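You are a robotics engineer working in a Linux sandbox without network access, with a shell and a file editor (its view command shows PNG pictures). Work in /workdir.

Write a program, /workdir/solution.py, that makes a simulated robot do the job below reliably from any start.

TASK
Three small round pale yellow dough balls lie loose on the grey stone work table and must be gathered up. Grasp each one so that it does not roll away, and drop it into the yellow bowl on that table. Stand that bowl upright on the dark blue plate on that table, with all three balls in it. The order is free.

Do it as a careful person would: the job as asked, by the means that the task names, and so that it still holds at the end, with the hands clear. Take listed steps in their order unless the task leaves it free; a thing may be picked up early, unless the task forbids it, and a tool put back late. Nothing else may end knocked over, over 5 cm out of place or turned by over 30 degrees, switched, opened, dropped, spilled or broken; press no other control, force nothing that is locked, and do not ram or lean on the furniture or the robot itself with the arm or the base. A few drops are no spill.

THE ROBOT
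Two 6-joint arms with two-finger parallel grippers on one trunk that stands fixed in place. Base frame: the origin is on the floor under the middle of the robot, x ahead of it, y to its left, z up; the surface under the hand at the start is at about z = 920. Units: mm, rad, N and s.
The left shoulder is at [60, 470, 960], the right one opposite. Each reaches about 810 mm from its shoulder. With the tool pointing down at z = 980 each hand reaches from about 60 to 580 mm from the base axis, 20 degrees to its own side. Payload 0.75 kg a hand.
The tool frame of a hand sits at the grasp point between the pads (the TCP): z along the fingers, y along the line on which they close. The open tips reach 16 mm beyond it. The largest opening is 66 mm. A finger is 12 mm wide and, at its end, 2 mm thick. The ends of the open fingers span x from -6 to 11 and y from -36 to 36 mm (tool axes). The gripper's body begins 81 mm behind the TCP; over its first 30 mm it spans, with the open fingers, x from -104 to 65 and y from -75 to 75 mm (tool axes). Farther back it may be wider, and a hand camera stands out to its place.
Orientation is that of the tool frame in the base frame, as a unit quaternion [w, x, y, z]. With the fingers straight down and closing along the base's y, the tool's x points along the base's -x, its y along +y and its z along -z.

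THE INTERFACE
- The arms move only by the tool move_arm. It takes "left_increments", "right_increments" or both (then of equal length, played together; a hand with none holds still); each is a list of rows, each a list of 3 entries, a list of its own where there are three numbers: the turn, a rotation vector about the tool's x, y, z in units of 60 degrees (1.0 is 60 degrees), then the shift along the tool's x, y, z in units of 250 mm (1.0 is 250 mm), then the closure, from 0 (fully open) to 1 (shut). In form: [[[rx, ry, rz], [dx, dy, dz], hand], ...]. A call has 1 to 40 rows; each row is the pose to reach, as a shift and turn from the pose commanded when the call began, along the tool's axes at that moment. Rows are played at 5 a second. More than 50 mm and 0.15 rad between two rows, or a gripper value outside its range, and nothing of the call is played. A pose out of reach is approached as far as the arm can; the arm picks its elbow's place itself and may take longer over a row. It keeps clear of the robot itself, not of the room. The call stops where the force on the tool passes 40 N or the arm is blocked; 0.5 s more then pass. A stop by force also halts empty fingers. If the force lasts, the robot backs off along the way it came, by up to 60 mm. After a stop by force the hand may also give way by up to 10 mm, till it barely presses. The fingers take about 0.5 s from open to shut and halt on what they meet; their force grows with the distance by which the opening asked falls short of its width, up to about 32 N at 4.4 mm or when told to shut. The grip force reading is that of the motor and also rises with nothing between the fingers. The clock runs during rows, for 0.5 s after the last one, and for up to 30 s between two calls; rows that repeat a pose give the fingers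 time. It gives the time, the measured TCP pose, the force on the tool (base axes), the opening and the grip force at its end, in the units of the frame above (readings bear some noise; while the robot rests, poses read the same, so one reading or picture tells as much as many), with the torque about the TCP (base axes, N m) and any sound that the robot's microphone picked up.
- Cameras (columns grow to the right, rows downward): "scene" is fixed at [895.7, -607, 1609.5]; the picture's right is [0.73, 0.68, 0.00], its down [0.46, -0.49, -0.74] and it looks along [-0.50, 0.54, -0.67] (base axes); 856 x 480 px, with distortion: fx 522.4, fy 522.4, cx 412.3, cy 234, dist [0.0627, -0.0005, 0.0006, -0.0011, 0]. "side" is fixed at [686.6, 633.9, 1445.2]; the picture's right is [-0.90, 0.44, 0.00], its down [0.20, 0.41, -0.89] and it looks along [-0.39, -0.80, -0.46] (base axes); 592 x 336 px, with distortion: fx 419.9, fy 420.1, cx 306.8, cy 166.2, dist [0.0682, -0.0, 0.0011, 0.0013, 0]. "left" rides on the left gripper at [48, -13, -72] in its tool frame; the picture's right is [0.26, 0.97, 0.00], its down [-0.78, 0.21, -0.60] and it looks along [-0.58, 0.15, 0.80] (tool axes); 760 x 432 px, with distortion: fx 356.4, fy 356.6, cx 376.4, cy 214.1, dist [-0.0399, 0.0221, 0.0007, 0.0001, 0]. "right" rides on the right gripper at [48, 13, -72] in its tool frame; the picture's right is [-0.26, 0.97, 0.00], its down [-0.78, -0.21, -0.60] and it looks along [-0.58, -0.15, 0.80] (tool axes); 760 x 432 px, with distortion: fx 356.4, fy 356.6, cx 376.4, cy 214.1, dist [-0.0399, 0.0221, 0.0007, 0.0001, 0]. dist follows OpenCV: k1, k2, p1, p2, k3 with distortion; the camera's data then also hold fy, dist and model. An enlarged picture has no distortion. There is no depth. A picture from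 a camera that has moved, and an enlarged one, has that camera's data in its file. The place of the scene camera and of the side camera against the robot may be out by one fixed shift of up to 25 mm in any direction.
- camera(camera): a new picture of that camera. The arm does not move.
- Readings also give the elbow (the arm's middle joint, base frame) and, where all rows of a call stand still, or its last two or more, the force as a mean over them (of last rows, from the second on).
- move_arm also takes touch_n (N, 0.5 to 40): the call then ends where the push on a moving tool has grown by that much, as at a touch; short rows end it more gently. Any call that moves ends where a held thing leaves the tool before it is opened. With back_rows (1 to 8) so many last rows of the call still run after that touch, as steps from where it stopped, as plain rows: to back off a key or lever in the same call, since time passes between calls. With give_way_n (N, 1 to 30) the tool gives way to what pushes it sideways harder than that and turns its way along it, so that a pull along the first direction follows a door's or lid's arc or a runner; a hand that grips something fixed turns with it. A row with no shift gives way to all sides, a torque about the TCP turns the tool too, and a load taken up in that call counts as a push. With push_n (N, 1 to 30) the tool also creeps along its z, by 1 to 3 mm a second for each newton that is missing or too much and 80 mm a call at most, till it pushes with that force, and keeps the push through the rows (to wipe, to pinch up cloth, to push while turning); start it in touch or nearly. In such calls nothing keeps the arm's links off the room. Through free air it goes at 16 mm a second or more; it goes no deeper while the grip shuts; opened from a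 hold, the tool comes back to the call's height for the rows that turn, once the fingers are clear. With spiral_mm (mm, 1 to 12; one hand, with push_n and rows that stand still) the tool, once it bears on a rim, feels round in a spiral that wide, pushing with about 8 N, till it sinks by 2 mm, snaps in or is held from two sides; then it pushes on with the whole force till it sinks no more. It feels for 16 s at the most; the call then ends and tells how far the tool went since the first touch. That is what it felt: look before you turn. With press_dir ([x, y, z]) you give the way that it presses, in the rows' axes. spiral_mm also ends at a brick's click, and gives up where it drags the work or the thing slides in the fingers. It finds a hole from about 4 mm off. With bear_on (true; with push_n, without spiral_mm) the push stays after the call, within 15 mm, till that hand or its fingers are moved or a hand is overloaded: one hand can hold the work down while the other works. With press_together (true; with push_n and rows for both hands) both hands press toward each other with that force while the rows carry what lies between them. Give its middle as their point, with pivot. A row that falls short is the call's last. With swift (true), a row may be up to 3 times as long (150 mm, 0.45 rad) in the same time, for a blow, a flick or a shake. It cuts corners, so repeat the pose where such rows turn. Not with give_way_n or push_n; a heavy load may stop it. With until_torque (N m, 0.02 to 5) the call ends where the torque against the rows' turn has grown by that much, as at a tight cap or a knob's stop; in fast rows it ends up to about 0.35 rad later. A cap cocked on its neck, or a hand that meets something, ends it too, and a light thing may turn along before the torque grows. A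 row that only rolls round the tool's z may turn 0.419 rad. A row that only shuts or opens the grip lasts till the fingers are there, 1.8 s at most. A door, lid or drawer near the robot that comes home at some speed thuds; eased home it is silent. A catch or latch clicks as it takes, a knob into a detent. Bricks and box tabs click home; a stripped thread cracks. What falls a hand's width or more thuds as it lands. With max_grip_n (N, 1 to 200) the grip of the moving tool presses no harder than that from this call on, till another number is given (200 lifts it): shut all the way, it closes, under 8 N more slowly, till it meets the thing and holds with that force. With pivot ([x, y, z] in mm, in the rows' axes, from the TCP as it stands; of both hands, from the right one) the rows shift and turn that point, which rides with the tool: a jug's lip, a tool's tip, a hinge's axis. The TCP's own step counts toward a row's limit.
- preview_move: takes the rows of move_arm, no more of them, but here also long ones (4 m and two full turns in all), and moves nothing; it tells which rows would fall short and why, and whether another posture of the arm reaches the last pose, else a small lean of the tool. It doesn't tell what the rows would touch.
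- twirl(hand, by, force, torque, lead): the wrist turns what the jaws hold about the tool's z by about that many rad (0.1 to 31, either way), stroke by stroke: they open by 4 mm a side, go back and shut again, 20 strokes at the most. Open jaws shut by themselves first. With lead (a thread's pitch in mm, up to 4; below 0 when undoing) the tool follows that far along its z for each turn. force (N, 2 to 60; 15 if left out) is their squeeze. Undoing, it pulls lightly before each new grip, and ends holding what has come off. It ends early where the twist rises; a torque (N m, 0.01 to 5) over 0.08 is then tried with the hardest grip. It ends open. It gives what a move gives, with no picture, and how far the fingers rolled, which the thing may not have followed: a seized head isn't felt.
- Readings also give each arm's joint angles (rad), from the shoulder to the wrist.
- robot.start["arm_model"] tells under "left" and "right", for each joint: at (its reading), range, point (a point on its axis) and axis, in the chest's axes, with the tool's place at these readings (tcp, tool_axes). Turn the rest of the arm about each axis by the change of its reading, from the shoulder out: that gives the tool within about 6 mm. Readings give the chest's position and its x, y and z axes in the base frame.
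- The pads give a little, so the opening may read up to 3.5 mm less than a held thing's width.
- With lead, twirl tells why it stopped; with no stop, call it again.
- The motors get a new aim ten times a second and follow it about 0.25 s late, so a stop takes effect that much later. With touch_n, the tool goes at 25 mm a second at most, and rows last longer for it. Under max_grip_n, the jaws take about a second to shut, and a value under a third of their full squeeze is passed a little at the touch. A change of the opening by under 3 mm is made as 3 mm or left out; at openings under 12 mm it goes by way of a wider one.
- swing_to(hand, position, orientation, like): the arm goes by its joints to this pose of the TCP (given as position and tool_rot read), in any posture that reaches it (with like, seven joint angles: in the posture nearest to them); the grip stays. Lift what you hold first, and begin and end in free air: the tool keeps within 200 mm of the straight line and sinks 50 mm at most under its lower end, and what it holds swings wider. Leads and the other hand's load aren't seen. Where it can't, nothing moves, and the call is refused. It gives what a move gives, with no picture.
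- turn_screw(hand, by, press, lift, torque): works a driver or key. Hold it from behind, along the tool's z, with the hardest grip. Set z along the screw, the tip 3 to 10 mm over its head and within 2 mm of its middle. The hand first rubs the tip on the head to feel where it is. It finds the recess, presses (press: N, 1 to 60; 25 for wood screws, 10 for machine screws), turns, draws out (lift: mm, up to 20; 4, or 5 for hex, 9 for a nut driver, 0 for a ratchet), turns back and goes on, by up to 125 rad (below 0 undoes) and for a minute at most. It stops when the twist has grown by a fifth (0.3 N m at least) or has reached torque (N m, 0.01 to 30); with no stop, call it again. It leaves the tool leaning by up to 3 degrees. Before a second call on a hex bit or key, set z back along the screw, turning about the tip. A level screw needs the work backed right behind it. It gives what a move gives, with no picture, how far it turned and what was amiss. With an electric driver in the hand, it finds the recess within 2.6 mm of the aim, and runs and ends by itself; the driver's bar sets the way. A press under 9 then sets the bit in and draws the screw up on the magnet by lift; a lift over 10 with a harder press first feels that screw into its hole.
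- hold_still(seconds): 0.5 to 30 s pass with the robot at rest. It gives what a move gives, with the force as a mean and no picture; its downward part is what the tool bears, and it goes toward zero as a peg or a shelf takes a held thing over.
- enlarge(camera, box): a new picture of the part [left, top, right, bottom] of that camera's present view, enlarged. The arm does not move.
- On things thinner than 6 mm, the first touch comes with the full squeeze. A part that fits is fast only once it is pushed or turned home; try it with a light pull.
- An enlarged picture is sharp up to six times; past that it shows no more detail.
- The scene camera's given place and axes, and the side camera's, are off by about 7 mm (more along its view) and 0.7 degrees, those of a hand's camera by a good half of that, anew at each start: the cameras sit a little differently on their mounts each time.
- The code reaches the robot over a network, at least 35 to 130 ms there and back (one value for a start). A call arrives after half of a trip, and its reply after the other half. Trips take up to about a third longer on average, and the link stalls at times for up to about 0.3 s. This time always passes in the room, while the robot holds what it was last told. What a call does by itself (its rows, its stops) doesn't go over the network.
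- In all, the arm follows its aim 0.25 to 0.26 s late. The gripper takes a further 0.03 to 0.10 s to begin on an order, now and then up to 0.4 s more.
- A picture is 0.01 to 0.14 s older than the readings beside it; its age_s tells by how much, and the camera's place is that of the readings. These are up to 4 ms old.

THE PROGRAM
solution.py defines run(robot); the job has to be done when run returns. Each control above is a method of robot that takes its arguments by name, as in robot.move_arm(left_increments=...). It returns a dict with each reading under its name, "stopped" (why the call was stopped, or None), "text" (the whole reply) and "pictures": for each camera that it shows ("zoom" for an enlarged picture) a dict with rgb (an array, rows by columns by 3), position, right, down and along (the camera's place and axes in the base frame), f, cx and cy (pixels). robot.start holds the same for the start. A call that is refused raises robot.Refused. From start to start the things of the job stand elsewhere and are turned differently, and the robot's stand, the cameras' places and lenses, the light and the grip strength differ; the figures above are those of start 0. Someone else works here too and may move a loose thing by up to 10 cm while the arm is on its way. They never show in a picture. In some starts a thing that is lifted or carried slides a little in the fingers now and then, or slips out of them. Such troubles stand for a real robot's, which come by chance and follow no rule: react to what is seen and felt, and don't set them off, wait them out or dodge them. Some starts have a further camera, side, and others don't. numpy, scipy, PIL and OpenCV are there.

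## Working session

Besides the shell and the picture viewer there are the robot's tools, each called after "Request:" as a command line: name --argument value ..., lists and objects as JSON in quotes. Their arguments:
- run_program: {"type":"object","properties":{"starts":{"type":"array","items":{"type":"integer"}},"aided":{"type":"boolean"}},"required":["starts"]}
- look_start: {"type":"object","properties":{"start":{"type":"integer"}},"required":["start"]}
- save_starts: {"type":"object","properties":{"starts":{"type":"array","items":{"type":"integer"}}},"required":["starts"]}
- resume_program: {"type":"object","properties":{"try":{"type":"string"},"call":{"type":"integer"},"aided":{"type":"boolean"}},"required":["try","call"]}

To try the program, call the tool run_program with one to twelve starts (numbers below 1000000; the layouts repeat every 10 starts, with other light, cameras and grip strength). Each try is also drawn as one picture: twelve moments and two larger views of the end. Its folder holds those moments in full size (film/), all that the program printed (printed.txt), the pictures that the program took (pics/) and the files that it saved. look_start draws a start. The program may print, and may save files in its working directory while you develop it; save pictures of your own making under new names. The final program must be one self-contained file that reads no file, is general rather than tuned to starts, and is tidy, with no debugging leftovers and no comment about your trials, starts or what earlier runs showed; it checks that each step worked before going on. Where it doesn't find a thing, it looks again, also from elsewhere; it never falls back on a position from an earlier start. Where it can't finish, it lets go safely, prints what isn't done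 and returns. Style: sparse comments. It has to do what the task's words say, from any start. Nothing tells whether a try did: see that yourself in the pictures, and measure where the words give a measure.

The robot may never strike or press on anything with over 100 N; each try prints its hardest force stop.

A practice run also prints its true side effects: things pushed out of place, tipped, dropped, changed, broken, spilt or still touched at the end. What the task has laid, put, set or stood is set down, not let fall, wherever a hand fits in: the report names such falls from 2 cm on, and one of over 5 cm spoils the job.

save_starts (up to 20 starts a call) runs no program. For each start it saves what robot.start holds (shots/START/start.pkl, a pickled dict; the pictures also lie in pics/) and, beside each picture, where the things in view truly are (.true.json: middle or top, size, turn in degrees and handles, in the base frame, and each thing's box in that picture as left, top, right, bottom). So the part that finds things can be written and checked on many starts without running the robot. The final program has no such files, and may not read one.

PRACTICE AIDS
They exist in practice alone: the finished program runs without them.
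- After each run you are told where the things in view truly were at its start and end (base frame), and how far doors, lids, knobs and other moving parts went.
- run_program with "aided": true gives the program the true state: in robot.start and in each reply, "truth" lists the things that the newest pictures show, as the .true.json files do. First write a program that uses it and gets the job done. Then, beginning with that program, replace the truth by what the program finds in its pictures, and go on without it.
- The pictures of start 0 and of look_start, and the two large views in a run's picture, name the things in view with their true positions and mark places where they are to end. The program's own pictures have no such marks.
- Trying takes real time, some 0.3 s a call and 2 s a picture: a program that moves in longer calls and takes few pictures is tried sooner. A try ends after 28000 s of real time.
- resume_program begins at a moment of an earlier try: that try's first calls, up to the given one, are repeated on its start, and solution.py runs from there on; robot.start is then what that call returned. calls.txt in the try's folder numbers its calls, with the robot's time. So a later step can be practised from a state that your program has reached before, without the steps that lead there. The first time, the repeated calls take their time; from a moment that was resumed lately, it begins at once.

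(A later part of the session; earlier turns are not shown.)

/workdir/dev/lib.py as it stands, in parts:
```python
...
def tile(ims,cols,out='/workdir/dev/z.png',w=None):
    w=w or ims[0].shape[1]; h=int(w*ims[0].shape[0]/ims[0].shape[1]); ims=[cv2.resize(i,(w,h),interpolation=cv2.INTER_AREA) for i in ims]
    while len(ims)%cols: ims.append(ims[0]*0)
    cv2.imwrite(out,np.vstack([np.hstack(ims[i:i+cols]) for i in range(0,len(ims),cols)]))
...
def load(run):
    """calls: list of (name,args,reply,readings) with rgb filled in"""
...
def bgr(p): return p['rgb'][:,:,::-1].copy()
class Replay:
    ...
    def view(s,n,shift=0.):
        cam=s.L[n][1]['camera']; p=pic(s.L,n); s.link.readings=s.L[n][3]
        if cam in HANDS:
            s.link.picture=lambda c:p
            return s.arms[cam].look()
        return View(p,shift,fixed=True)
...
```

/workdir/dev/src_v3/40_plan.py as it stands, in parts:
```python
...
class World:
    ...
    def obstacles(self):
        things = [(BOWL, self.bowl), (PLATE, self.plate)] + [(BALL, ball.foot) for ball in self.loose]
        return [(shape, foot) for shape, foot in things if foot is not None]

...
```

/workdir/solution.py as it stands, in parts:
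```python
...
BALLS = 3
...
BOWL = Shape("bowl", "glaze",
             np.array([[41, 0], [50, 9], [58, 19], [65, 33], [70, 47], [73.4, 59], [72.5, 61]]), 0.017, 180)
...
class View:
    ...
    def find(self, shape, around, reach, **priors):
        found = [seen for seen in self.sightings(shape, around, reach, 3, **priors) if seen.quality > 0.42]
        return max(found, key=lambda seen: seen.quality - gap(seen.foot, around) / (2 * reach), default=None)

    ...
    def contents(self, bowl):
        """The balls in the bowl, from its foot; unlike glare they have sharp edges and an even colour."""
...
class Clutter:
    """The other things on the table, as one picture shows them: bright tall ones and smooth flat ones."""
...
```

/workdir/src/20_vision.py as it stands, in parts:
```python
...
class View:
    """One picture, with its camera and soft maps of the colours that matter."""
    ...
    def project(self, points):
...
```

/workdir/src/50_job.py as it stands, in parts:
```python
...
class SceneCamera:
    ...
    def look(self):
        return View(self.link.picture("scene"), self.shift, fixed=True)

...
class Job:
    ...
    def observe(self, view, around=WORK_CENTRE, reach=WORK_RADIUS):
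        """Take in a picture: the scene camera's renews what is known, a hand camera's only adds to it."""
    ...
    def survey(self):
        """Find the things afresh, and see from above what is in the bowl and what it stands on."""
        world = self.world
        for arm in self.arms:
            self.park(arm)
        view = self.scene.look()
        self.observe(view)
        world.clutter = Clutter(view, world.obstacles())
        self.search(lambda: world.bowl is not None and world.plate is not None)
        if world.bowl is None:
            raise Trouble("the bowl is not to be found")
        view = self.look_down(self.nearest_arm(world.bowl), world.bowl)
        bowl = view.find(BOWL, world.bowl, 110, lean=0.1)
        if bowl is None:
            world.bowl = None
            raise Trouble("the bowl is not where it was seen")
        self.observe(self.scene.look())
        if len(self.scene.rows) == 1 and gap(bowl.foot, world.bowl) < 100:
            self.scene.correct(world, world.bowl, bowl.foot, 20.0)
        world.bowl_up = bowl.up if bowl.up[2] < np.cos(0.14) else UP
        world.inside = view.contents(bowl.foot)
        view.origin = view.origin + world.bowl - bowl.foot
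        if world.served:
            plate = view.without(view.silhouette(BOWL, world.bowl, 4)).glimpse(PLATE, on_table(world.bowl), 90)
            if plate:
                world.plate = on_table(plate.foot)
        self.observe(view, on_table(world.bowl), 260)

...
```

```bash
cd /workdir && python3 - <<'E'
f='src/50_job.py'; s=open(f).read()
a='''        view = self.scene.look()
        self.observe(view)
        world.clutter = Clutter(view, world.obstacles())
'''
b='''        overview = self.scene.look()
        self.observe(overview)
        world.clutter = Clutter(overview, world.obstacles())
'''
assert s.count(a)==1; s=s.replace(a,b)
a='''        world.inside = view.contents(bowl.foot)
'''
b='''        world.inside = view.contents(bowl.foot)
        # The wall of a far bowl hides part of its floor from the hand camera.
        if len(world.inside) < BALLS and (afar := overview.find(BOWL, world.bowl, 40)):
            world.inside = max(world.inside, overview.contents(afar.foot), key=len)
'''
assert s.count(a)==1; s=s.replace(a,b)
open(f,'w').write(s)
E
dev/mk.sh final && diff solution.py dev/final_v2.py; python3 -m pyflakes solution.py 2>/dev/null | head; sed -n 55,175p src/40_plan.py
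```

```text
1272 solution.py
990,992c990,992
<         overview = self.scene.look()
<         self.observe(overview)
<         world.clutter = Clutter(overview, world.obstacles())
---
>         view = self.scene.look()
>         self.observe(view)
>         world.clutter = Clutter(view, world.obstacles())
1006,1008d1005
<         # The wall of a far bowl hides part of its floor from the hand camera.
<         if len(world.inside) < BALLS and (afar := overview.find(BOWL, world.bowl, 40)):
<             world.inside = max(world.inside, overview.contents(afar.foot), key=len)
            return Plan(costs[i], offsets[i], axes[i])
    return None


@dataclass
class World:
    """Where the things are; the balls in the bowl are given from its foot."""

    bowl: np.ndarray = None
    plate: np.ndarray = None
    loose: list = field(default_factory=list)
    inside: list = field(default_factory=list)
    refuted: list = field(default_factory=list)
    mishaps: list = field(default_factory=list)
    bowl_up: np.ndarray = field(default_factory=UP.copy)
    clutter: Clutter = None

    @property
    def served(self):
        return self.bowl is not None and self.plate is not None and gap(self.bowl, self.plate) < 90

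    def obstacles(self):
        things = [(BOWL, self.bowl), (PLATE, self.plate)] + [(BALL, ball.foot) for ball in self.loose]
        return [(shape, foot) for shape, foot in things if foot is not None]

    def pose_costs(self, arm, positions, axes, opening, handled=None, lift=0.0):
        """What speaks against each pose and the way into it; infinite where it cannot be had."""
        stretch = arm.stretch(positions + UP * lift, axes)
        costs = np.full(len(positions), np.inf)
        usable = stretch < STRETCH - 2
        if not usable.any():
            return costs
        body = np.vstack([gripper_points(opening) - [0, 0, back] for back in (0, 18, 45)])
        points = positions[usable, None] + body @ axes[usable].transpose(0, 2, 1)
        height = points[..., 2] - TABLE
        clear = height[:, body[:, 2] < -40].min(axis=1)
        for shape, foot in self.obstacles():
            if shape is not BALL or handled is None or gap(foot, handled) > 25:
                distance = (norm(points - foot - UP * EQUATOR) - BALL.radius if shape is BALL
                            else wall_distance(points, shape, foot))
                clear = np.minimum(clear, distance.min(axis=1))
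        cost = np.interp(stretch[usable], [550, 575, STRETCH], [0, 0.9, 3]) + 5 * ramp(clear, 22, 0) ** 2
        cost += 2.0 * (self.clutter.nearness("tall", points, 30) * ramp(height, 200, 150)).max(axis=1)
        cost += 1.5 * (self.clutter.nearness("flat", points, 45) * ramp(height, 35, 20)).max(axis=1)
        costs[usable] = np.where(clear > 4, cost, np.inf)
        for position, tried in self.mishaps:
            costs += (gap(positions, position) < 120) * ramp((axes * tried).sum(axis=(1, 2)), 2.5, 3)
        return costs

    def plan_grasp(self, arm, foot):
        axes, costs = leaning_axes(arm, foot, range(-90, 91, 15), range(0, 49, 4))
        offsets = UP * EQUATOR - axes @ HOLD
        costs += self.pose_costs(arm, foot + offsets, axes, BALL_OPENING, handled=foot, lift=10)
        sights = np.linspace(HOLD, [EYE, EYE + approach(120)], 20).reshape(-1, 3)
        sights = (foot + offsets)[:, None] + sights @ axes.transpose(0, 2, 1)
        costs += 1.5 * ramp(wall_distance(sights, BOWL, self.bowl).min(axis=1), 18, 4)
        return best_plan(arm, foot, costs, offsets, axes)

    def plan_release(self, arm):
        """Where to let go of a ball: low over a free part of the bowl's floor."""
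        axes, costs = leaning_axes(arm, self.bowl, (-30, 0, 30), range(4, 53, 6))
        away = bearing(self.bowl - arm.shoulder)
        spots = np.array([heading(away + angle) * 20 for angle in np.arange(6) * np.pi / 3])
        crowding = sum((ramp(gap(spots, ball), 45, 0) for ball in self.inside), np.zeros(len(spots)))
        lowest = BOWL_FLOOR + EQUATOR + (BALL.height + 3 if self.inside else 8)
        i, j, rise = (a.ravel() for a in np.meshgrid(range(len(axes)), range(len(spots)), (0, 8, 16, 26, 38)))
        offsets = spots[j] + UP * (lowest + rise)[:, None] - axes[i] @ HOLD
        costs = costs[i] + 2 * crowding[j] + rise / 15
        costs += self.pose_costs(arm, self.bowl + offsets, axes[i], RELEASE_OPENING)
        return best_plan(arm, self.bowl, costs, offsets, axes[i])

    def stand_poses(self, arm, offsets, axes):
        """Costs and poses on the plate, also with the bowl tipped back about its heel, which gains reach."""
        foot = self.plate + UP * PLATE_FLOOR
        back = heading(bearing(arm.shoulder - foot))
        heel, leans = back * BOWL.rings[0, 0], np.radians([0, 6, 12, 17])
        tips = np.array([turn(np.cross(UP, back) * lean) for lean in leans])
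        costs = np.repeat(25 * leans ** 2, len(offsets))
        offsets = (heel + (offsets - heel) @ tips.transpose(0, 2, 1)).reshape(-1, 3)
        axes = (tips[:, None] @ axes).reshape(-1, 3, 3)
        costs += replace(self, bowl=None).pose_costs(arm, foot + offsets, axes, RIM_OPENING, lift=30)
        return costs, offsets, axes

    def plan_rim(self, arm):
        """A pinch of the rim that also serves for standing the bowl on the plate."""
        away = bearing(self.bowl - arm.shoulder)
        choices = np.array([(away + side, swing, flip) for side in np.radians(range(-180, 180, 15))
                            for swing in np.radians(range(-40, 41, 10)) for flip in (-1, 1)])
        offsets, axes = map(np.array, zip(*(rim_pose(*choice, self.bowl_up) for choice in choices)))
        costs = 4 * choices[:, 1] ** 2 + 0.3 * (1 + axes[:, :, 0] @ heading(away)) ** 2
        for ball in self.inside:
            costs += 2 * ramp(norm(offsets + 16 * axes[:, :, 2] - ball - UP * EQUATOR), 45, 25)
        costs += replace(self, bowl=None).pose_costs(arm, self.bowl + offsets, axes, RIM_OPENING, lift=BOWL_LIFT)
        spin = turn(UP * (bearing(self.plate - arm.shoulder) - away))
        costs += self.stand_poses(arm, offsets @ spin.T, spin @ axes)[0].reshape(-1, len(costs)).min(axis=0)
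        return best_plan(arm, self.bowl, costs, offsets, axes)

    def plan_stand(self, arm, grip, origin):
        """How to turn the held bowl on its way to the plate."""
        swings = np.radians(range(-60, 61, 10))
        turned = bearing(self.plate - arm.shoulder) - bearing(origin - arm.shoulder)
        spins = np.array([turn(UP * (turned + swing)) for swing in swings])
        costs, offsets, axes = self.stand_poses(arm, spins @ grip.offset, spins @ grip.axes)
        return best_plan(arm, self.plate + UP * PLATE_FLOOR, costs + np.resize(swings ** 2, len(costs)), offsets, axes)
```

Request:
run_program --starts '[15948]'

```text
start 15948: the program ran to its end; ended at 170 s after 138 calls; force stops 0; side effects: none; picture: runs/022_start15948/film.png
truly, at the start (base frame, mm): masa ball middle [383.0, 114.0, 935.0], turned 126.0 degrees; egg bowl middle [381.0, -162.0, 950.0], turned -90.0 degrees; masa ball middle [352.0, 47.0, 935.0], turned 3.0 degrees; masa ball middle [472.0, 6.0, 935.0], turned 115.0 degrees; side plate middle [709.0, -138.0, 932.0], turned -77.0 degrees; front pasta roll middle [435.0, 305.0, 1032.0], turned to 0.0 degrees (shut 0.0, open 360.0); pasta roller crank middle [302.0, 338.0, 972.0], turned to 0.0 degrees (shut 0.0, open 360.0); back pasta roll middle [435.0, 338.0, 1032.0], turned to 0.0 degrees (shut 0.0, open 360.0); pasta thickness dial middle [536.0, 335.0, 1030.0], turned to -0.0 degrees (shut 0.0, open 180.0); kitchen scale middle [630.0, 125.0, 929.0], turned 0.0 degrees
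truly, at the end (base frame, mm): masa ball middle [683.0, -128.0, 952.0], turned 23.0 degrees; egg bowl middle [713.0, -147.0, 959.0], turned -116.0 degrees; masa ball middle [689.0, -166.0, 949.0], turned -37.0 degrees; masa ball middle [728.0, -152.0, 949.0], turned 92.0 degrees; side plate middle [709.0, -138.0, 932.0], turned -77.0 degrees; back pasta roll middle [435.0, 338.0, 1032.0], turned to 0.0 degrees (shut 0.0, open 360.0); pasta roller crank middle [302.0, 338.0, 972.0], turned to 0.0 degrees (shut 0.0, open 360.0); front pasta roll middle [435.0, 305.0, 1032.0], turned to 0.0 degrees (shut 0.0, open 360.0); pasta thickness dial middle [536.0, 335.0, 1030.0], turned to -0.0 degrees (shut 0.0, open 180.0); pasta dough middle [590.0, 395.0, 928.0], turned 0.0 degrees
truly, parts that move: front pasta roll turns from 0 (shut) to 360 (open) degrees: 0 at the start, 0 to 0 on the way, 0 at the end; pasta roller crank turns from 0 (shut) to 360 (open) degrees: 0 at the start, 0 to 0 on the way, 0 at the end; back pasta roll turns from 0 (shut) to 360 (open) degrees: 0 at the start, 0 to 0 on the way, 0 at the end; pasta thickness dial turns from 0 (shut) to 180 (open) degrees: -0 at the start, -0 to -0 on the way, -0 at the end; kitchen scale tare button slides from 0 (shut) to 2 (open) mm: -0 at the start, -0 to -0 on the way, -0 at the end
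```

```bash
cd /workdir && cat runs/022_start15948/printed.txt; cp solution.py dev/final_v3.py
```

```text
(no output)
```

Request:
run_program --starts '[62470,9151,381622,5403,27764,813905,4486,70337,1998,145279,36058,6614]'

```text
start 62470: the program ran to its end; ended at 192 s after 140 calls; force stops 0; side effects: none; picture: runs/023_start62470/film.png
truly, at the start (base frame, mm): masa ball middle [514.0, 135.0, 935.0], turned -22.0 degrees; egg bowl middle [336.0, -103.0, 950.0], turned -135.0 degrees; masa ball middle [400.0, 53.0, 935.0], turned -40.0 degrees; masa ball middle [552.0, 30.0, 935.0], turned 136.0 degrees; side plate middle [545.0, -284.0, 932.0], turned 161.0 degrees; kitchen scale tare button middle [689.0, -139.0, 939.0], slid to -0.0 (shut 0.0, open 2.0)
truly, at the end (base frame, mm): masa ball middle [539.0, -316.0, 953.0], turned -22.0 degrees; egg bowl middle [541.0, -280.0, 959.0], turned -162.0 degrees; masa ball middle [538.0, -243.0, 952.0], turned 166.0 degrees; masa ball middle [546.0, -281.0, 949.0], turned 119.0 degrees; side plate middle [545.0, -284.0, 932.0], turned 161.0 degrees
truly, parts that move: kitchen scale tare button slides from 0 (shut) to 2 (open) mm: -0 at the start, -0 to -0 on the way, -0 at the end; pasta roller crank turns from 0 (shut) to 360 (open) degrees: 0 at the start, 0 to 0 on the way, 0 at the end; front pasta roll turns from 0 (shut) to 360 (open) degrees: 0 at the start, 0 to 0 on the way, 0 at the end; pasta thickness dial turns from 0 (shut) to 180 (open) degrees: -0 at the start, -0 to -0 on the way, -0 at the end; back pasta roll turns from 0 (shut) to 360 (open) degrees: 0 at the start, 0 to 0 on the way, 0 at the end

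start 9151: the program ran to its end; ended at 192 s after 151 calls; force stops 0; side effects: none; picture: runs/023_start9151/film.png
truly, at the start (base frame, mm): masa ball middle [559.0, 72.0, 935.0], turned 27.0 degrees; egg bowl middle [371.0, -138.0, 950.0], turned -135.0 degrees; masa ball middle [409.0, -18.0, 935.0], turned -125.0 degrees; masa ball middle [554.0, -27.0, 935.0], turned 91.0 degrees; side plate middle [528.0, -277.0, 932.0], turned 153.0 degrees
truly, at the end (base frame, mm): masa ball middle [516.0, -256.0, 952.0], turned 92.0 degrees; egg bowl middle [537.0, -280.0, 959.0], turned -158.0 degrees; masa ball middle [549.0, -278.0, 949.0], turned -96.0 degrees; masa ball middle [509.0, -294.0, 949.0], turned 96.0 degrees; side plate middle [528.0, -277.0, 932.0], turned 153.0 degrees
truly, parts that move: kitchen scale tare button slides from 0 (shut) to 2 (open) mm: -0 at the start, -0 to -0 on the way, -0 at the end; front pasta roll turns from 0 (shut) to 360 (open) degrees: 0 at the start, 0 to 0 on the way, 0 at the end; back pasta roll turns from 0 (shut) to 360 (open) degrees: 0 at the start, 0 to 0 on the way, 0 at the end; pasta thickness dial turns from 0 (shut) to 180 (open) degrees: -0 at the start, -0 to -0 on the way, -0 at the end; pasta roller crank turns from 0 (shut) to 360 (open) degrees: 0 at the start, 0 to 0 on the way, 0 at the end
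Looking again: the bowl or the plate has moved.

start 381622: the program ran to its end; ended at 220 s after 165 calls; force stops 0; side effects: none; picture: runs/023_start381622/film.png
truly, at the start (base frame, mm): masa ball middle [622.0, 228.0, 935.0], turned -29.0 degrees; egg bowl middle [359.0, 15.0, 950.0], turned 38.0 degrees; masa ball middle [474.0, 144.0, 935.0], turned -12.0 degrees; masa ball middle [583.0, 180.0, 935.0], turned 53.0 degrees; side plate middle [583.0, -143.0, 932.0], turned -33.0 degrees
truly, at the end (base frame, mm): masa ball middle [544.0, -136.0, 952.0], turned -86.0 degrees; egg bowl middle [579.0, -141.0, 959.0], turned 15.0 degrees; masa ball middle [588.0, -166.0, 949.0], turned -54.0 degrees; masa ball middle [580.0, -122.0, 949.0], turned 1.0 degrees; side plate middle [583.0, -143.0, 932.0], turned -33.0 degrees
truly, parts that move: pasta roller crank turns from 0 (shut) to 360 (open) degrees: 0 at the start, 0 to 0 on the way, 0 at the end; front pasta roll turns from 0 (shut) to 360 (open) degrees: 0 at the start, 0 to 0 on the way, 0 at the end; back pasta roll turns from 0 (shut) to 360 (open) degrees: 0 at the start, 0 to 0 on the way, 0 at the end; kitchen scale tare button slides from 0 (shut) to 2 (open) mm: -0 at the start, -0 to -0 on the way, -0 at the end; pasta thickness dial turns from 0 (shut) to 180 (open) degrees: -0 at the start, -0 to -0 on the way, -0 at the end
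Looking again: a ball was lost from sight.
Looking again: a ball is not where it was seen.

start 5403: the program ran to its end; ended at 181 s after 140 calls; force stops 0; side effects: none; picture: runs/023_start5403/film.png
truly, at the start (base frame, mm): masa ball middle [534.0, 26.0, 935.0], turned 112.0 degrees; egg bowl middle [333.0, -73.0, 950.0], turned 37.0 degrees; masa ball middle [453.0, 98.0, 935.0], turned 78.0 degrees; masa ball middle [463.0, 4.0, 935.0], turned -135.0 degrees; side plate middle [509.0, -170.0, 932.0], turned -135.0 degrees
truly, at the end (base frame, mm): masa ball middle [543.0, -146.0, 952.0], turned -158.0 degrees; egg bowl middle [520.0, -171.0, 959.0], turned 4.0 degrees; masa ball middle [494.0, -182.0, 949.0], turned -79.0 degrees; masa ball middle [535.0, -194.0, 949.0], turned -178.0 degrees; side plate middle [509.0, -170.0, 932.0], turned -135.0 degrees
truly, parts that move: pasta roller crank turns from 0 (shut) to 360 (open) degrees: 0 at the start, 0 to 0 on the way, 0 at the end; front pasta roll turns from 0 (shut) to 360 (open) degrees: 0 at the start, 0 to 0 on the way, 0 at the end; back pasta roll turns from 0 (shut) to 360 (open) degrees: 0 at the start, 0 to 0 on the way, 0 at the end; pasta thickness dial turns from 0 (shut) to 180 (open) degrees: -0 at the start, -0 to -0 on the way, -0 at the end; kitchen scale tare button slides from 0 (shut) to 2 (open) mm: -0 at the start, -0 to -0 on the way, -0 at the end

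start 27764: the program ran to its end; ended at 213 s after 168 calls; force stops 0; side effects: none; picture: runs/023_start27764/film.png
truly, at the start (base frame, mm): masa ball middle [565.0, -5.0, 935.0], turned 126.0 degrees; egg bowl middle [416.0, -139.0, 950.0], turned 54.0 degrees; masa ball middle [477.0, -23.0, 935.0], turned 119.0 degrees; masa ball middle [623.0, -60.0, 935.0], turned 31.0 degrees; side plate middle [586.0, -308.0, 932.0], turned 165.0 degrees
truly, at the end (base frame, mm): masa ball middle [567.0, -316.0, 949.0], turned 101.0 degrees; egg bowl middle [588.0, -308.0, 959.0], turned 27.0 degrees; masa ball middle [599.0, -277.0, 952.0], turned -106.0 degrees; masa ball middle [610.0, -315.0, 949.0], turned -4.0 degrees; side plate middle [586.0, -308.0, 932.0], turned 165.0 degrees
truly, parts that move: kitchen scale tare button slides from 0 (shut) to 2 (open) mm: -0 at the start, -0 to -0 on the way, -0 at the end; front pasta roll turns from 0 (shut) to 360 (open) degrees: 0 at the start, 0 to 0 on the way, 0 at the end; pasta thickness dial turns from 0 (shut) to 180 (open) degrees: -0 at the start, -0 to -0 on the way, -0 at the end; back pasta roll turns from 0 (shut) to 360 (open) degrees: 0 at the start, 0 to 0 on the way, 0 at the end; pasta roller crank turns from 0 (shut) to 360 (open) degrees: 0 at the start, 0 to 0 on the way, 0 at the end
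Looking again: the bowl slid in the fingers.

start 813905: the program ran to its end; ended at 222 s after 173 calls; force stops 0; side effects: none; picture: runs/023_start813905/film.png
truly, at the start (base frame, mm): masa ball middle [595.0, 144.0, 935.0], turned -60.0 degrees; egg bowl middle [390.0, -118.0, 950.0], turned -39.0 degrees; masa ball middle [473.0, 25.0, 935.0], turned 115.0 degrees; masa ball middle [570.0, 23.0, 935.0], turned 73.0 degrees; side plate middle [586.0, -224.0, 932.0], turned -42.0 degrees
truly, at the end (base frame, mm): masa ball middle [590.0, -210.0, 949.0], turned -120.0 degrees; egg bowl middle [595.0, -235.0, 959.0], turned -71.0 degrees; masa ball middle [562.0, -239.0, 950.0], turned 124.0 degrees; masa ball middle [624.0, -254.0, 952.0], turned 141.0 degrees; side plate middle [586.0, -224.0, 932.0], turned -42.0 degrees
truly, parts that move: kitchen scale tare button slides from 0 (shut) to 2 (open) mm: -0 at the start, -0 to -0 on the way, -0 at the end; front pasta roll turns from 0 (shut) to 360 (open) degrees: 0 at the start, 0 to 0 on the way, 0 at the end; pasta thickness dial turns from 0 (shut) to 180 (open) degrees: -0 at the start, -0 to -0 on the way, -0 at the end; back pasta roll turns from 0 (shut) to 360 (open) degrees: 0 at the start, 0 to 0 on the way, 0 at the end; pasta roller crank turns from 0 (shut) to 360 (open) degrees: 0 at the start, 0 to 0 on the way, 0 at the end
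The right arm stopped: stopped in row 7 (right hand): the held thing left the tool; the commanded pose is now the measured one
Looking again: the right arm was stopped.

start 4486: the program ran to its end; ended at 239 s after 180 calls; force stops 0; side effects: none; picture: runs/023_start4486/film.png
truly, at the start (base frame, mm): masa ball middle [472.0, 99.0, 935.0], turned -40.0 degrees; egg bowl middle [356.0, -60.0, 950.0], turned -35.0 degrees; masa ball middle [521.0, 152.0, 935.0], turned -60.0 degrees; masa ball middle [586.0, 115.0, 935.0], turned 105.0 degrees; side plate middle [562.0, -180.0, 932.0], turned -70.0 degrees
truly, at the end (base frame, mm): masa ball middle [566.0, -191.0, 949.0], turned -138.0 degrees; egg bowl middle [562.0, -173.0, 959.0], turned -53.0 degrees; masa ball middle [561.0, -146.0, 949.0], turned -97.0 degrees; masa ball middle [530.0, -172.0, 952.0], turned 21.0 degrees; side plate middle [562.0, -180.0, 932.0], turned -71.0 degrees
truly, parts that move: pasta roller crank turns from 0 (shut) to 360 (open) degrees: 0 at the start, 0 to 0 on the way, 0 at the end; front pasta roll turns from 0 (shut) to 360 (open) degrees: 0 at the start, 0 to 0 on the way, 0 at the end; back pasta roll turns from 0 (shut) to 360 (open) degrees: 0 at the start, 0 to 0 on the way, 0 at the end; kitchen scale tare button slides from 0 (shut) to 2 (open) mm: -0 at the start, -0 to -0 on the way, -0 at the end; pasta thickness dial turns from 0 (shut) to 180 (open) degrees: -0 at the start, -0 to -0 on the way, -0 at the end
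Looking again: a ball is not where it was seen.
Looking again: the bowl slid in the fingers.

start 70337: the program ran to its end; ended at 198 s after 148 calls; force stops 0; side effects: none; picture: runs/023_start70337/film.png
truly, at the start (base frame, mm): masa ball middle [518.0, 115.0, 935.0], turned -153.0 degrees; egg bowl middle [322.0, -105.0, 950.0], turned 40.0 degrees; masa ball middle [388.0, -2.0, 935.0], turned 149.0 degrees; masa ball middle [418.0, 63.0, 935.0], turned -127.0 degrees; side plate middle [540.0, -243.0, 932.0], turned 0.0 degrees
truly, at the end (base frame, mm): masa ball middle [529.0, -265.0, 949.0], turned 156.0 degrees; egg bowl middle [550.0, -242.0, 959.0], turned 2.0 degrees; masa ball middle [520.0, -226.0, 953.0], turned 52.0 degrees; masa ball middle [560.0, -239.0, 949.0], turned -170.0 degrees; side plate middle [540.0, -243.0, 932.0], turned 0.0 degrees; pasta roller crank middle [630.0, 344.0, 972.0], turned to 0.0 degrees (shut 0.0, open 360.0)
truly, parts that move: pasta roller crank turns from 0 (shut) to 360 (open) degrees: 0 at the start, 0 to 0 on the way, 0 at the end; kitchen scale tare button slides from 0 (shut) to 2 (open) mm: -0 at the start, -0 to -0 on the way, -0 at the end; front pasta roll turns from 0 (shut) to 360 (open) degrees: 0 at the start, 0 to 0 on the way, 0 at the end; back pasta roll turns from 0 (shut) to 360 (open) degrees: 0 at the start, 0 to 0 on the way, 0 at the end; pasta thickness dial turns from 0 (shut) to 180 (open) degrees: -0 at the start, -0 to -0 on the way, -0 at the end
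Looking again: a ball is not where it was seen.

start 1998: the program ran to its end; ended at 184 s after 139 calls; force stops 0; side effects: none; picture: runs/023_start1998/film.png
truly, at the start (base frame, mm): masa ball middle [383.0, 114.0, 935.0], turned 126.0 degrees; egg bowl middle [381.0, -162.0, 950.0], turned -90.0 degrees; masa ball middle [352.0, 47.0, 935.0], turned 3.0 degrees; masa ball middle [472.0, 6.0, 935.0], turned 115.0 degrees; side plate middle [709.0, -138.0, 932.0], turned -77.0 degrees; front pasta roll middle [435.0, 305.0, 1032.0], turned to 0.0 degrees (shut 0.0, open 360.0); pasta roller crank middle [302.0, 338.0, 972.0], turned to 0.0 degrees (shut 0.0, open 360.0); back pasta roll middle [435.0, 338.0, 1032.0], turned to 0.0 degrees (shut 0.0, open 360.0); pasta thickness dial middle [536.0, 335.0, 1030.0], turned to -0.0 degrees (shut 0.0, open 180.0); kitchen scale middle [630.0, 125.0, 929.0], turned 0.0 degrees
truly, at the end (base frame, mm): masa ball middle [716.0, -127.0, 949.0], turned 126.0 degrees; egg bowl middle [718.0, -145.0, 959.0], turned -118.0 degrees; masa ball middle [734.0, -165.0, 949.0], turned -21.0 degrees; masa ball middle [692.0, -159.0, 949.0], turned 92.0 degrees; side plate middle [709.0, -138.0, 932.0], turned -77.0 degrees; back pasta roll middle [435.0, 338.0, 1032.0], turned to 0.0 degrees (shut 0.0, open 360.0); pasta roller crank middle [302.0, 338.0, 972.0], turned to 0.0 degrees (shut 0.0, open 360.0); front pasta roll middle [435.0, 305.0, 1032.0], turned to 0.0 degrees (shut 0.0, open 360.0); pasta thickness dial middle [536.0, 335.0, 1030.0], turned to -0.0 degrees (shut 0.0, open 180.0); pasta dough middle [590.0, 395.0, 928.0], turned 0.0 degrees
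truly, parts that move: front pasta roll turns from 0 (shut) to 360 (open) degrees: 0 at the start, 0 to 0 on the way, 0 at the end; pasta roller crank turns from 0 (shut) to 360 (open) degrees: 0 at the start, 0 to 0 on the way, 0 at the end; back pasta roll turns from 0 (shut) to 360 (open) degrees: 0 at the start, 0 to 0 on the way, 0 at the end; pasta thickness dial turns from 0 (shut) to 180 (open) degrees: -0 at the start, -0 to -0 on the way, -0 at the end; kitchen scale tare button slides from 0 (shut) to 2 (open) mm: -0 at the start, -0 to -0 on the way, -0 at the end

start 145279: the program ran to its end; ended at 175 s after 139 calls; force stops 0; side effects: none; picture: runs/023_start145279/film.png
truly, at the start (base frame, mm): masa ball middle [612.0, 263.0, 935.0], turned -112.0 degrees; egg bowl middle [364.0, 53.0, 950.0], turned -133.0 degrees; masa ball middle [438.0, 148.0, 935.0], turned 20.0 degrees; masa ball middle [532.0, 248.0, 935.0], turned 26.0 degrees; side plate middle [544.0, -103.0, 932.0], turned 36.0 degrees
truly, at the end (base frame, mm): masa ball middle [542.0, -107.0, 949.0], turned -155.0 degrees; egg bowl middle [535.0, -96.0, 959.0], turned -143.0 degrees; masa ball middle [522.0, -72.0, 949.0], turned 53.0 degrees; masa ball middle [500.0, -105.0, 952.0], turned 168.0 degrees; side plate middle [544.0, -103.0, 932.0], turned 35.0 degrees
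truly, parts that move: pasta roller crank turns from 0 (shut) to 360 (open) degrees: 0 at the start, 0 to 0 on the way, 0 at the end; front pasta roll turns from 0 (shut) to 360 (open) degrees: 0 at the start, 0 to 0 on the way, 0 at the end; kitchen scale tare button slides from 0 (shut) to 2 (open) mm: -0 at the start, -0 to -0 on the way, -0 at the end; back pasta roll turns from 0 (shut) to 360 (open) degrees: 0 at the start, 0 to 0 on the way, 0 at the end

start 36058: the program ran to its end; ended at 184 s after 147 calls; force stops 0; side effects: none; picture: runs/023_start36058/film.png
truly, at the start (base frame, mm): masa ball middle [383.0, 114.0, 935.0], turned 126.0 degrees; egg bowl middle [381.0, -162.0, 950.0], turned -90.0 degrees; masa ball middle [352.0, 47.0, 935.0], turned 3.0 degrees; masa ball middle [472.0, 6.0, 935.0], turned 115.0 degrees; side plate middle [709.0, -138.0, 932.0], turned -77.0 degrees; back pasta roll middle [435.0, 338.0, 1032.0], turned to 0.0 degrees (shut 0.0, open 360.0); pasta roller crank middle [302.0, 338.0, 972.0], turned to 0.0 degrees (shut 0.0, open 360.0); front pasta roll middle [435.0, 305.0, 1032.0], turned to 0.0 degrees (shut 0.0, open 360.0); pasta thickness dial middle [536.0, 335.0, 1030.0], turned to -0.0 degrees (shut 0.0, open 180.0); pasta dough middle [590.0, 395.0, 928.0], turned 0.0 degrees
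truly, at the end (base frame, mm): masa ball middle [695.0, -115.0, 952.0], turned -45.0 degrees; egg bowl middle [716.0, -143.0, 959.0], turned -116.0 degrees; masa ball middle [729.0, -148.0, 949.0], turned -43.0 degrees; masa ball middle [690.0, -158.0, 949.0], turned 85.0 degrees; side plate middle [709.0, -138.0, 932.0], turned -77.0 degrees; back pasta roll middle [435.0, 338.0, 1032.0], turned to 0.0 degrees (shut 0.0, open 360.0); pasta roller crank middle [302.0, 338.0, 972.0], turned to 0.0 degrees (shut 0.0, open 360.0); front pasta roll middle [435.0, 305.0, 1032.0], turned to 0.0 degrees (shut 0.0, open 360.0); pasta thickness dial middle [536.0, 335.0, 1030.0], turned to -0.0 degrees (shut 0.0, open 180.0); pasta dough middle [590.0, 395.0, 928.0], turned 0.0 degrees
truly, parts that move: back pasta roll turns from 0 (shut) to 360 (open) degrees: 0 at the start, 0 to 0 on the way, 0 at the end; pasta roller crank turns from 0 (shut) to 360 (open) degrees: 0 at the start, 0 to 0 on the way, 0 at the end; front pasta roll turns from 0 (shut) to 360 (open) degrees: 0 at the start, 0 to 0 on the way, 0 at the end; pasta thickness dial turns from 0 (shut) to 180 (open) degrees: -0 at the start, -0 to -0 on the way, -0 at the end; kitchen scale tare button slides from 0 (shut) to 2 (open) mm: -0 at the start, -0 to -0 on the way, -0 at the end
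Looking again: a ball is not where it was seen.

start 6614: the program ran to its end; ended at 256 s after 193 calls; force stops 0; side effects: none; picture: runs/023_start6614/film.png
truly, at the start (base frame, mm): masa ball middle [565.0, -5.0, 935.0], turned 126.0 degrees; egg bowl middle [416.0, -139.0, 950.0], turned 54.0 degrees; masa ball middle [477.0, -23.0, 935.0], turned 119.0 degrees; masa ball middle [623.0, -60.0, 935.0], turned 31.0 degrees; side plate middle [586.0, -308.0, 932.0], turned 165.0 degrees
truly, at the end (base frame, mm): masa ball middle [559.0, -312.0, 949.0], turned 100.0 degrees; egg bowl middle [587.0, -306.0, 959.0], turned 29.0 degrees; masa ball middle [595.0, -344.0, 953.0], turned -52.0 degrees; masa ball middle [599.0, -300.0, 949.0], turned 1.0 degrees; side plate middle [586.0, -308.0, 932.0], turned 165.0 degrees
truly, parts that move: kitchen scale tare button slides from 0 (shut) to 2 (open) mm: -0 at the start, -0 to -0 on the way, -0 at the end; front pasta roll turns from 0 (shut) to 360 (open) degrees: 0 at the start, 0 to 0 on the way, 0 at the end; pasta thickness dial turns from 0 (shut) to 180 (open) degrees: -0 at the start, -0 to -0 on the way, -0 at the end; back pasta roll turns from 0 (shut) to 360 (open) degrees: 0 at the start, 0 to 0 on the way, 0 at the end; pasta roller crank turns from 0 (shut) to 360 (open) degrees: 0 at the start, 0 to 0 on the way, 0 at the end
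Looking again: no ball can be grasped.
Looking again: no ball can be grasped.
Looking again: no ball can be grasped.
Looking again: the bowl slid in the fingers.
```

View /workdir/runs/023_start813905/film.png

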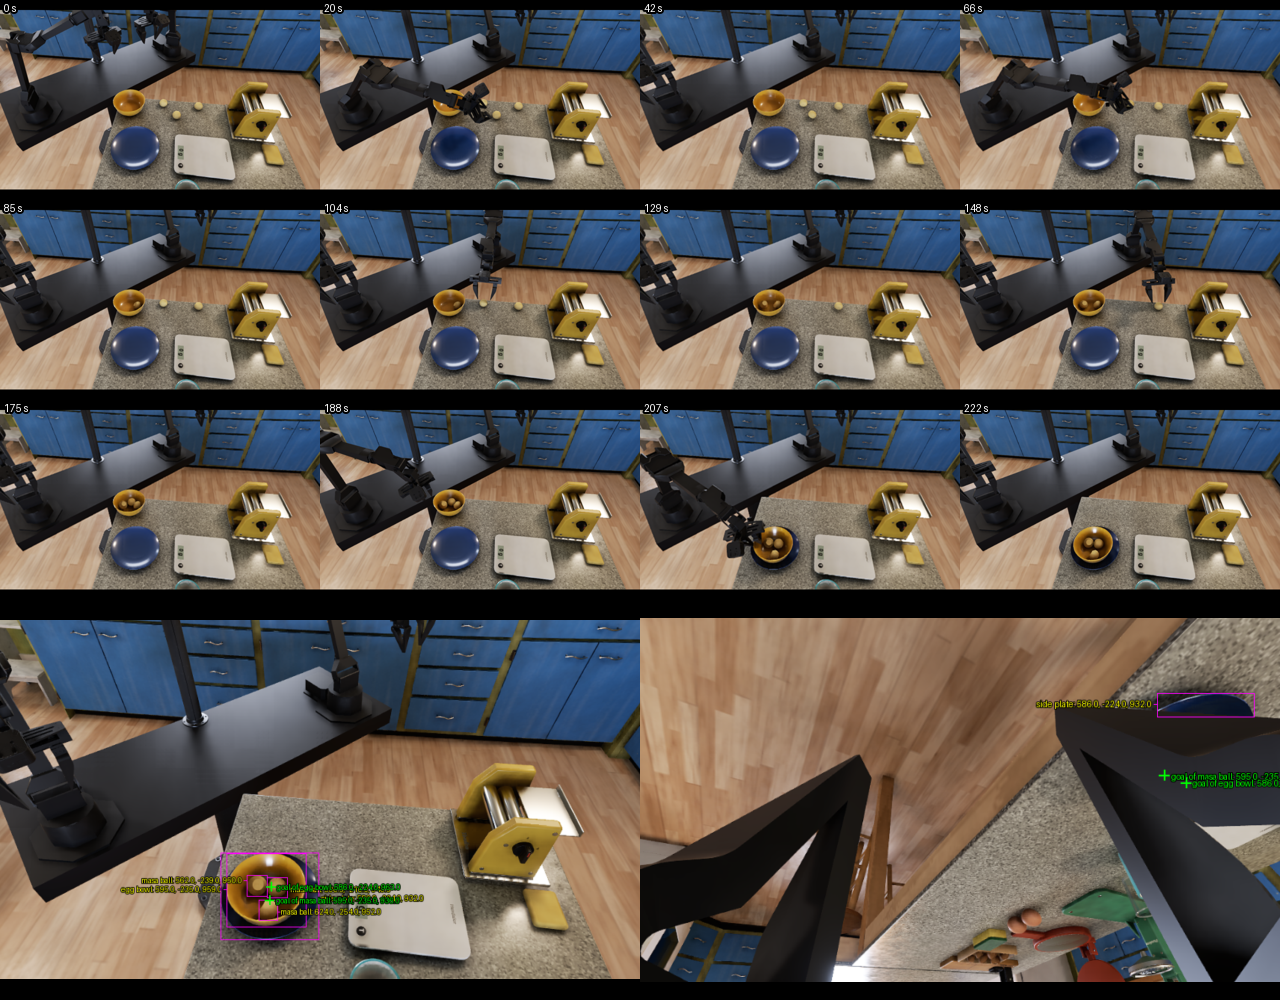

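View /workdir/runs/023_start6614/film.png

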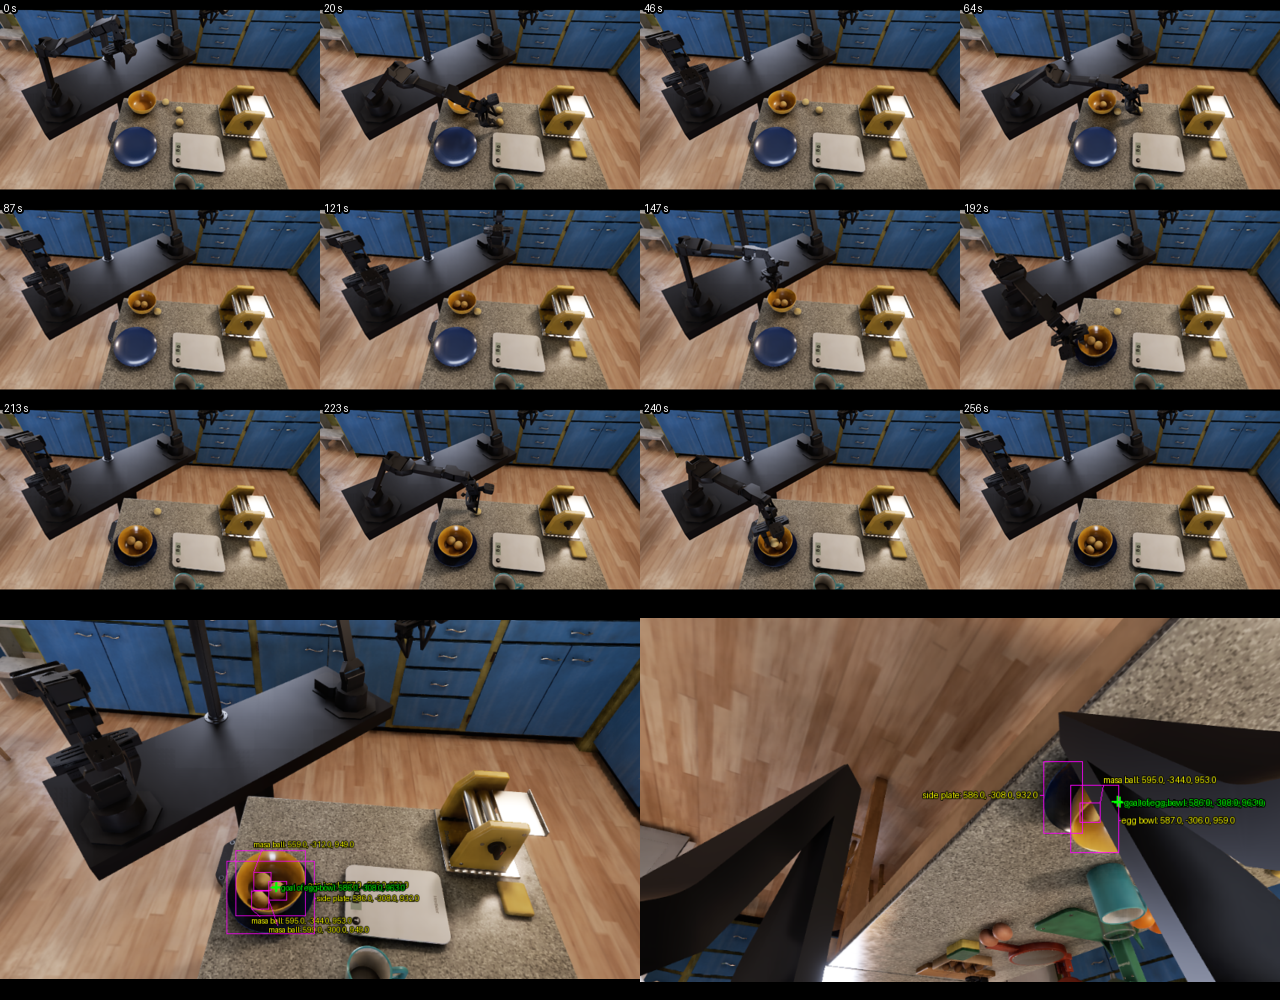

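```bash
cd /workdir; for s in 813905 6614; do echo == $s; ls runs/023_start$s/pics/*.png | xargs -n1 basename | sed 's/.png//' | tr '\n' ' '; echo; done; cd dev; python3 u11.py 023 62470 9151 381622 5403 27764 813905 4486 70337 1998 145279 36058 6614
```

```text
== 813905
000_left 000_right 000_scene 000_side 004_scene 006_right 007_scene 009_right 013_scene 014_right 016_scene 017_right 019_scene 020_right 022_scene 023_right 025_scene 026_right 028_scene 029_right 039_scene 041_right 042_scene 044_right 048_scene 049_right 051_scene 052_right 054_scene 055_right 057_scene 058_right 063_scene 065_right 068_scene 070_scene 076_scene 078_right 079_scene 083_left 087_scene 088_left 090_scene 091_left 093_scene 094_left 096_scene 097_left 102_scene 104_left 106_scene 108_scene 114_scene 116_right 117_scene 121_left 124_scene 125_left 127_scene 128_left 130_scene 131_left 134_scene 135_left 139_scene 141_left 143_scene 145_scene 151_scene 153_right 154_scene 158_scene 159_right 161_scene 162_right 164_scene 165_right 169_right 171_right 172_scene 175_right 184_scene 186_right 187_scene 
== 6614
000_left 000_right 000_scene 000_side 003_scene 005_right 006_scene 008_right 012_scene 013_right 015_scene 016_right 018_scene 019_right 021_scene 022_right 027_scene 029_right 032_scene 034_scene 040_scene 042_right 043_scene 045_right 049_scene 050_right 052_scene 053_right 055_scene 056_right 059_scene 060_right 065_scene 067_right 070_scene 072_scene 078_scene 080_right 081_scene 083_scene 085_right 086_scene 090_left 092_scene 094_right 095_scene 099_left 101_scene 103_right 104_scene 108_scene 109_right 111_scene 112_right 114_scene 115_right 119_right 123_right 133_scene 135_right 136_scene 140_scene 141_right 143_scene 144_right 146_scene 147_right 151_right 153_right 154_scene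 156_right 165_scene 167_right 168_scene 171_left 175_right 178_scene 179_right 181_scene 182_right 184_scene 185_right 187_scene 188_right 192_scene 194_right 196_scene 198_scene 203_scene 205_right 206_scene 
62470 [('028', 'ball at', [518.0, 90.0]), ('067', 'ball at', [491.0, 208.0]), ('142', 'bowl moved 45')]
9151 [('013', 'bowl moved 42'), ('150', 'bowl moved 69')]
381622 [('029', 'ball at', [690.0, 347.0]), ('029', 'ball at', [377.0, 155.0]), ('054', 'ball at', [532.0, 211.0]), ('084', 'ball at', [434.0, 227.0]), ('120', 'ball at', [545.0, 258.0])]
5403 [('030', 'ball at', [385.0, 29.0]), ('067', 'ball at', [459.0, 31.0]), ('140', 'bowl moved 43')]
27764 [('027', 'ball at', [603.0, -33.0]), ('064', 'ball at', [544.0, 30.0]), ('102', 'ball at', [453.0, 28.0]), ('167', 'bowl moved 27')]
813905 [('172', 'bowl moved 37')]
4486 [('030', 'ball at', [393.0, 86.0]), ('079', 'ball at', [447.0, 150.0]), ('116', 'ball at', [512.0, 111.0]), ('183', 'bowl moved 44')]
70337 [('028', 'ball at', [331.0, 29.0]), ('067', 'ball at', [444.0, 105.0]), ('100', 'bowl moved 13'), ('105', 'ball at', [303.0, -29.0]), ('120', 'bowl moved 12'), ('148', 'bowl moved 58')]
1998 [('102', 'ball at', [335.0, 179.0]), ('136', 'bowl moved 35')]
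145279 [('064', 'ball at', [377.0, 188.0]), ('138', 'bowl moved 54')]
36058 [('027', 'ball at', [297.0, -55.0]), ('109', 'ball at', [324.0, 15.0]), ('143', 'bowl moved 83')]
6614 [('052', 'ball at', [500.0, -101.0]), ('065', 'ball at', [509.0, 45.0]), ('154', 'bowl moved 33')]
```

```bash
cd /workdir && cat > dev/v4.py <<'E'
from lib import *
def P(f):
    p=json.load(open(f[:-3]+'json')); p['rgb']=cv2.imread(f)[:,:,::-1].copy(); return p
rows=[]
for s,ns in ((6614,(43,49,52,55)),(381622,(42,48,51,54)),(9151,(3,7,13,18)),(70337,(90,96,100,105)),(36058,(80,100,104,109)),(4486,(40,44,48,55))):
    fs=sorted(glob.glob(f'/workdir/runs/023_start{s}/pics/*scene.png'))
    num=np.array([int(os.path.basename(f)[:3]) for f in fs])
    for n in ns:
        f=fs[np.abs(num-n).argmin()]; p=P(f); v=View(p,fixed=True)
        c=v.project(np.array([[470.,0,940]]))[0].astype(int)
        im=bgr(p); x0,y0=max(0,c[0]-150),max(0,c[1]-110)
        im=cv2.resize(im[y0:y0+190,x0:x0+300],(375,238))
        cv2.putText(im,f'{s} {os.path.basename(f)[:3]}',(5,18),0,0.6,(255,255,255),2); rows.append(im)
tile(rows,4)
E
cd dev && python3 v4.py; cd ..; for s in 381622 70337 36058 4486; do echo == $s; ls runs/023_start$s/pics/*.png | xargs -n1 basename | sed 's/.png//; s/_scene/s/; s/_right/r/; s/_left/l/' | tr '\n' ' '; echo; done
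```

```text
== 381622
000l 000r 000s 000_side 003s 005r 006s 010l 014s 015l 017s 018l 020s 021l 023s 024l 029s 031l 034s 036s 042s 044l 045s 048l 051s 052l 054s 055l 060s 062l 063s 065l 069s 070l 072s 073l 075s 076l 078s 079l 084s 086l 089s 091s 097s 099l 100s 102l 106s 107l 109s 110l 112s 113l 115s 116l 120s 122l 124s 126s 132s 134l 135s 137l 139s 141l 142s 148s 149r 151s 152r 154s 155r 159r 162r 163s 165r 176s 178r 179s 
== 70337
000l 000r 000s 000_side 004s 006r 007s 009r 013s 014r 016s 017r 019s 020r 022s 023r 028s 030r 033s 035s 041s 043r 044s 048l 052s 053l 055s 056l 058s 059l 061s 062l 067s 069l 072s 074s 080s 082r 083s 087l 091s 092l 094s 095l 097s 098l 100s 101l 105s 107l 109s 111s 117s 119r 120s 124l 126s 128r 129s 133s 134r 136s 137r 139s 140r 144r 147r 148s 150r 159s 161r 162s 
== 36058
000l 000r 000s 000_side 003s 005r 006s 008r 012s 013r 015s 016r 018s 019r 021s 022r 027s 030r 032s 034s 040s 042r 043s 045r 049s 050r 052s 053r 055s 056r 058s 059r 064s 066r 069s 071s 077s 079r 080s 082r 085s 087r 088s 090r 094s 095r 097s 098r 100s 101r 103s 104r 109s 111r 114s 116s 122s 124r 125s 129s 130r 132s 133r 135s 136r 140r 142r 143s 149r 158s 160r 161s 
== 4486
000l 000r 000s 000_side 004s 006r 007s 011l 015s 016l 018s 019l 021s 022l 024s 025l 030s 032l 035s 037s 043s 045r 046s 050l 053s 055r 056s 060l 064s 065l 067s 068l 070s 071l 073s 074l 079s 081l 084s 086s 092s 094r 095s 099l 102s 103l 105s 106l 108s 109l 111s 112l 116s 118l 120s 122s 128s 130r 131s 135s 136r 138s 139r 141s 142r 146r 149r 161s 163r 164s 168s 169r 171s 172r 174s 175r 179r 182r 183s 185r 194s 196r 197s 
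```

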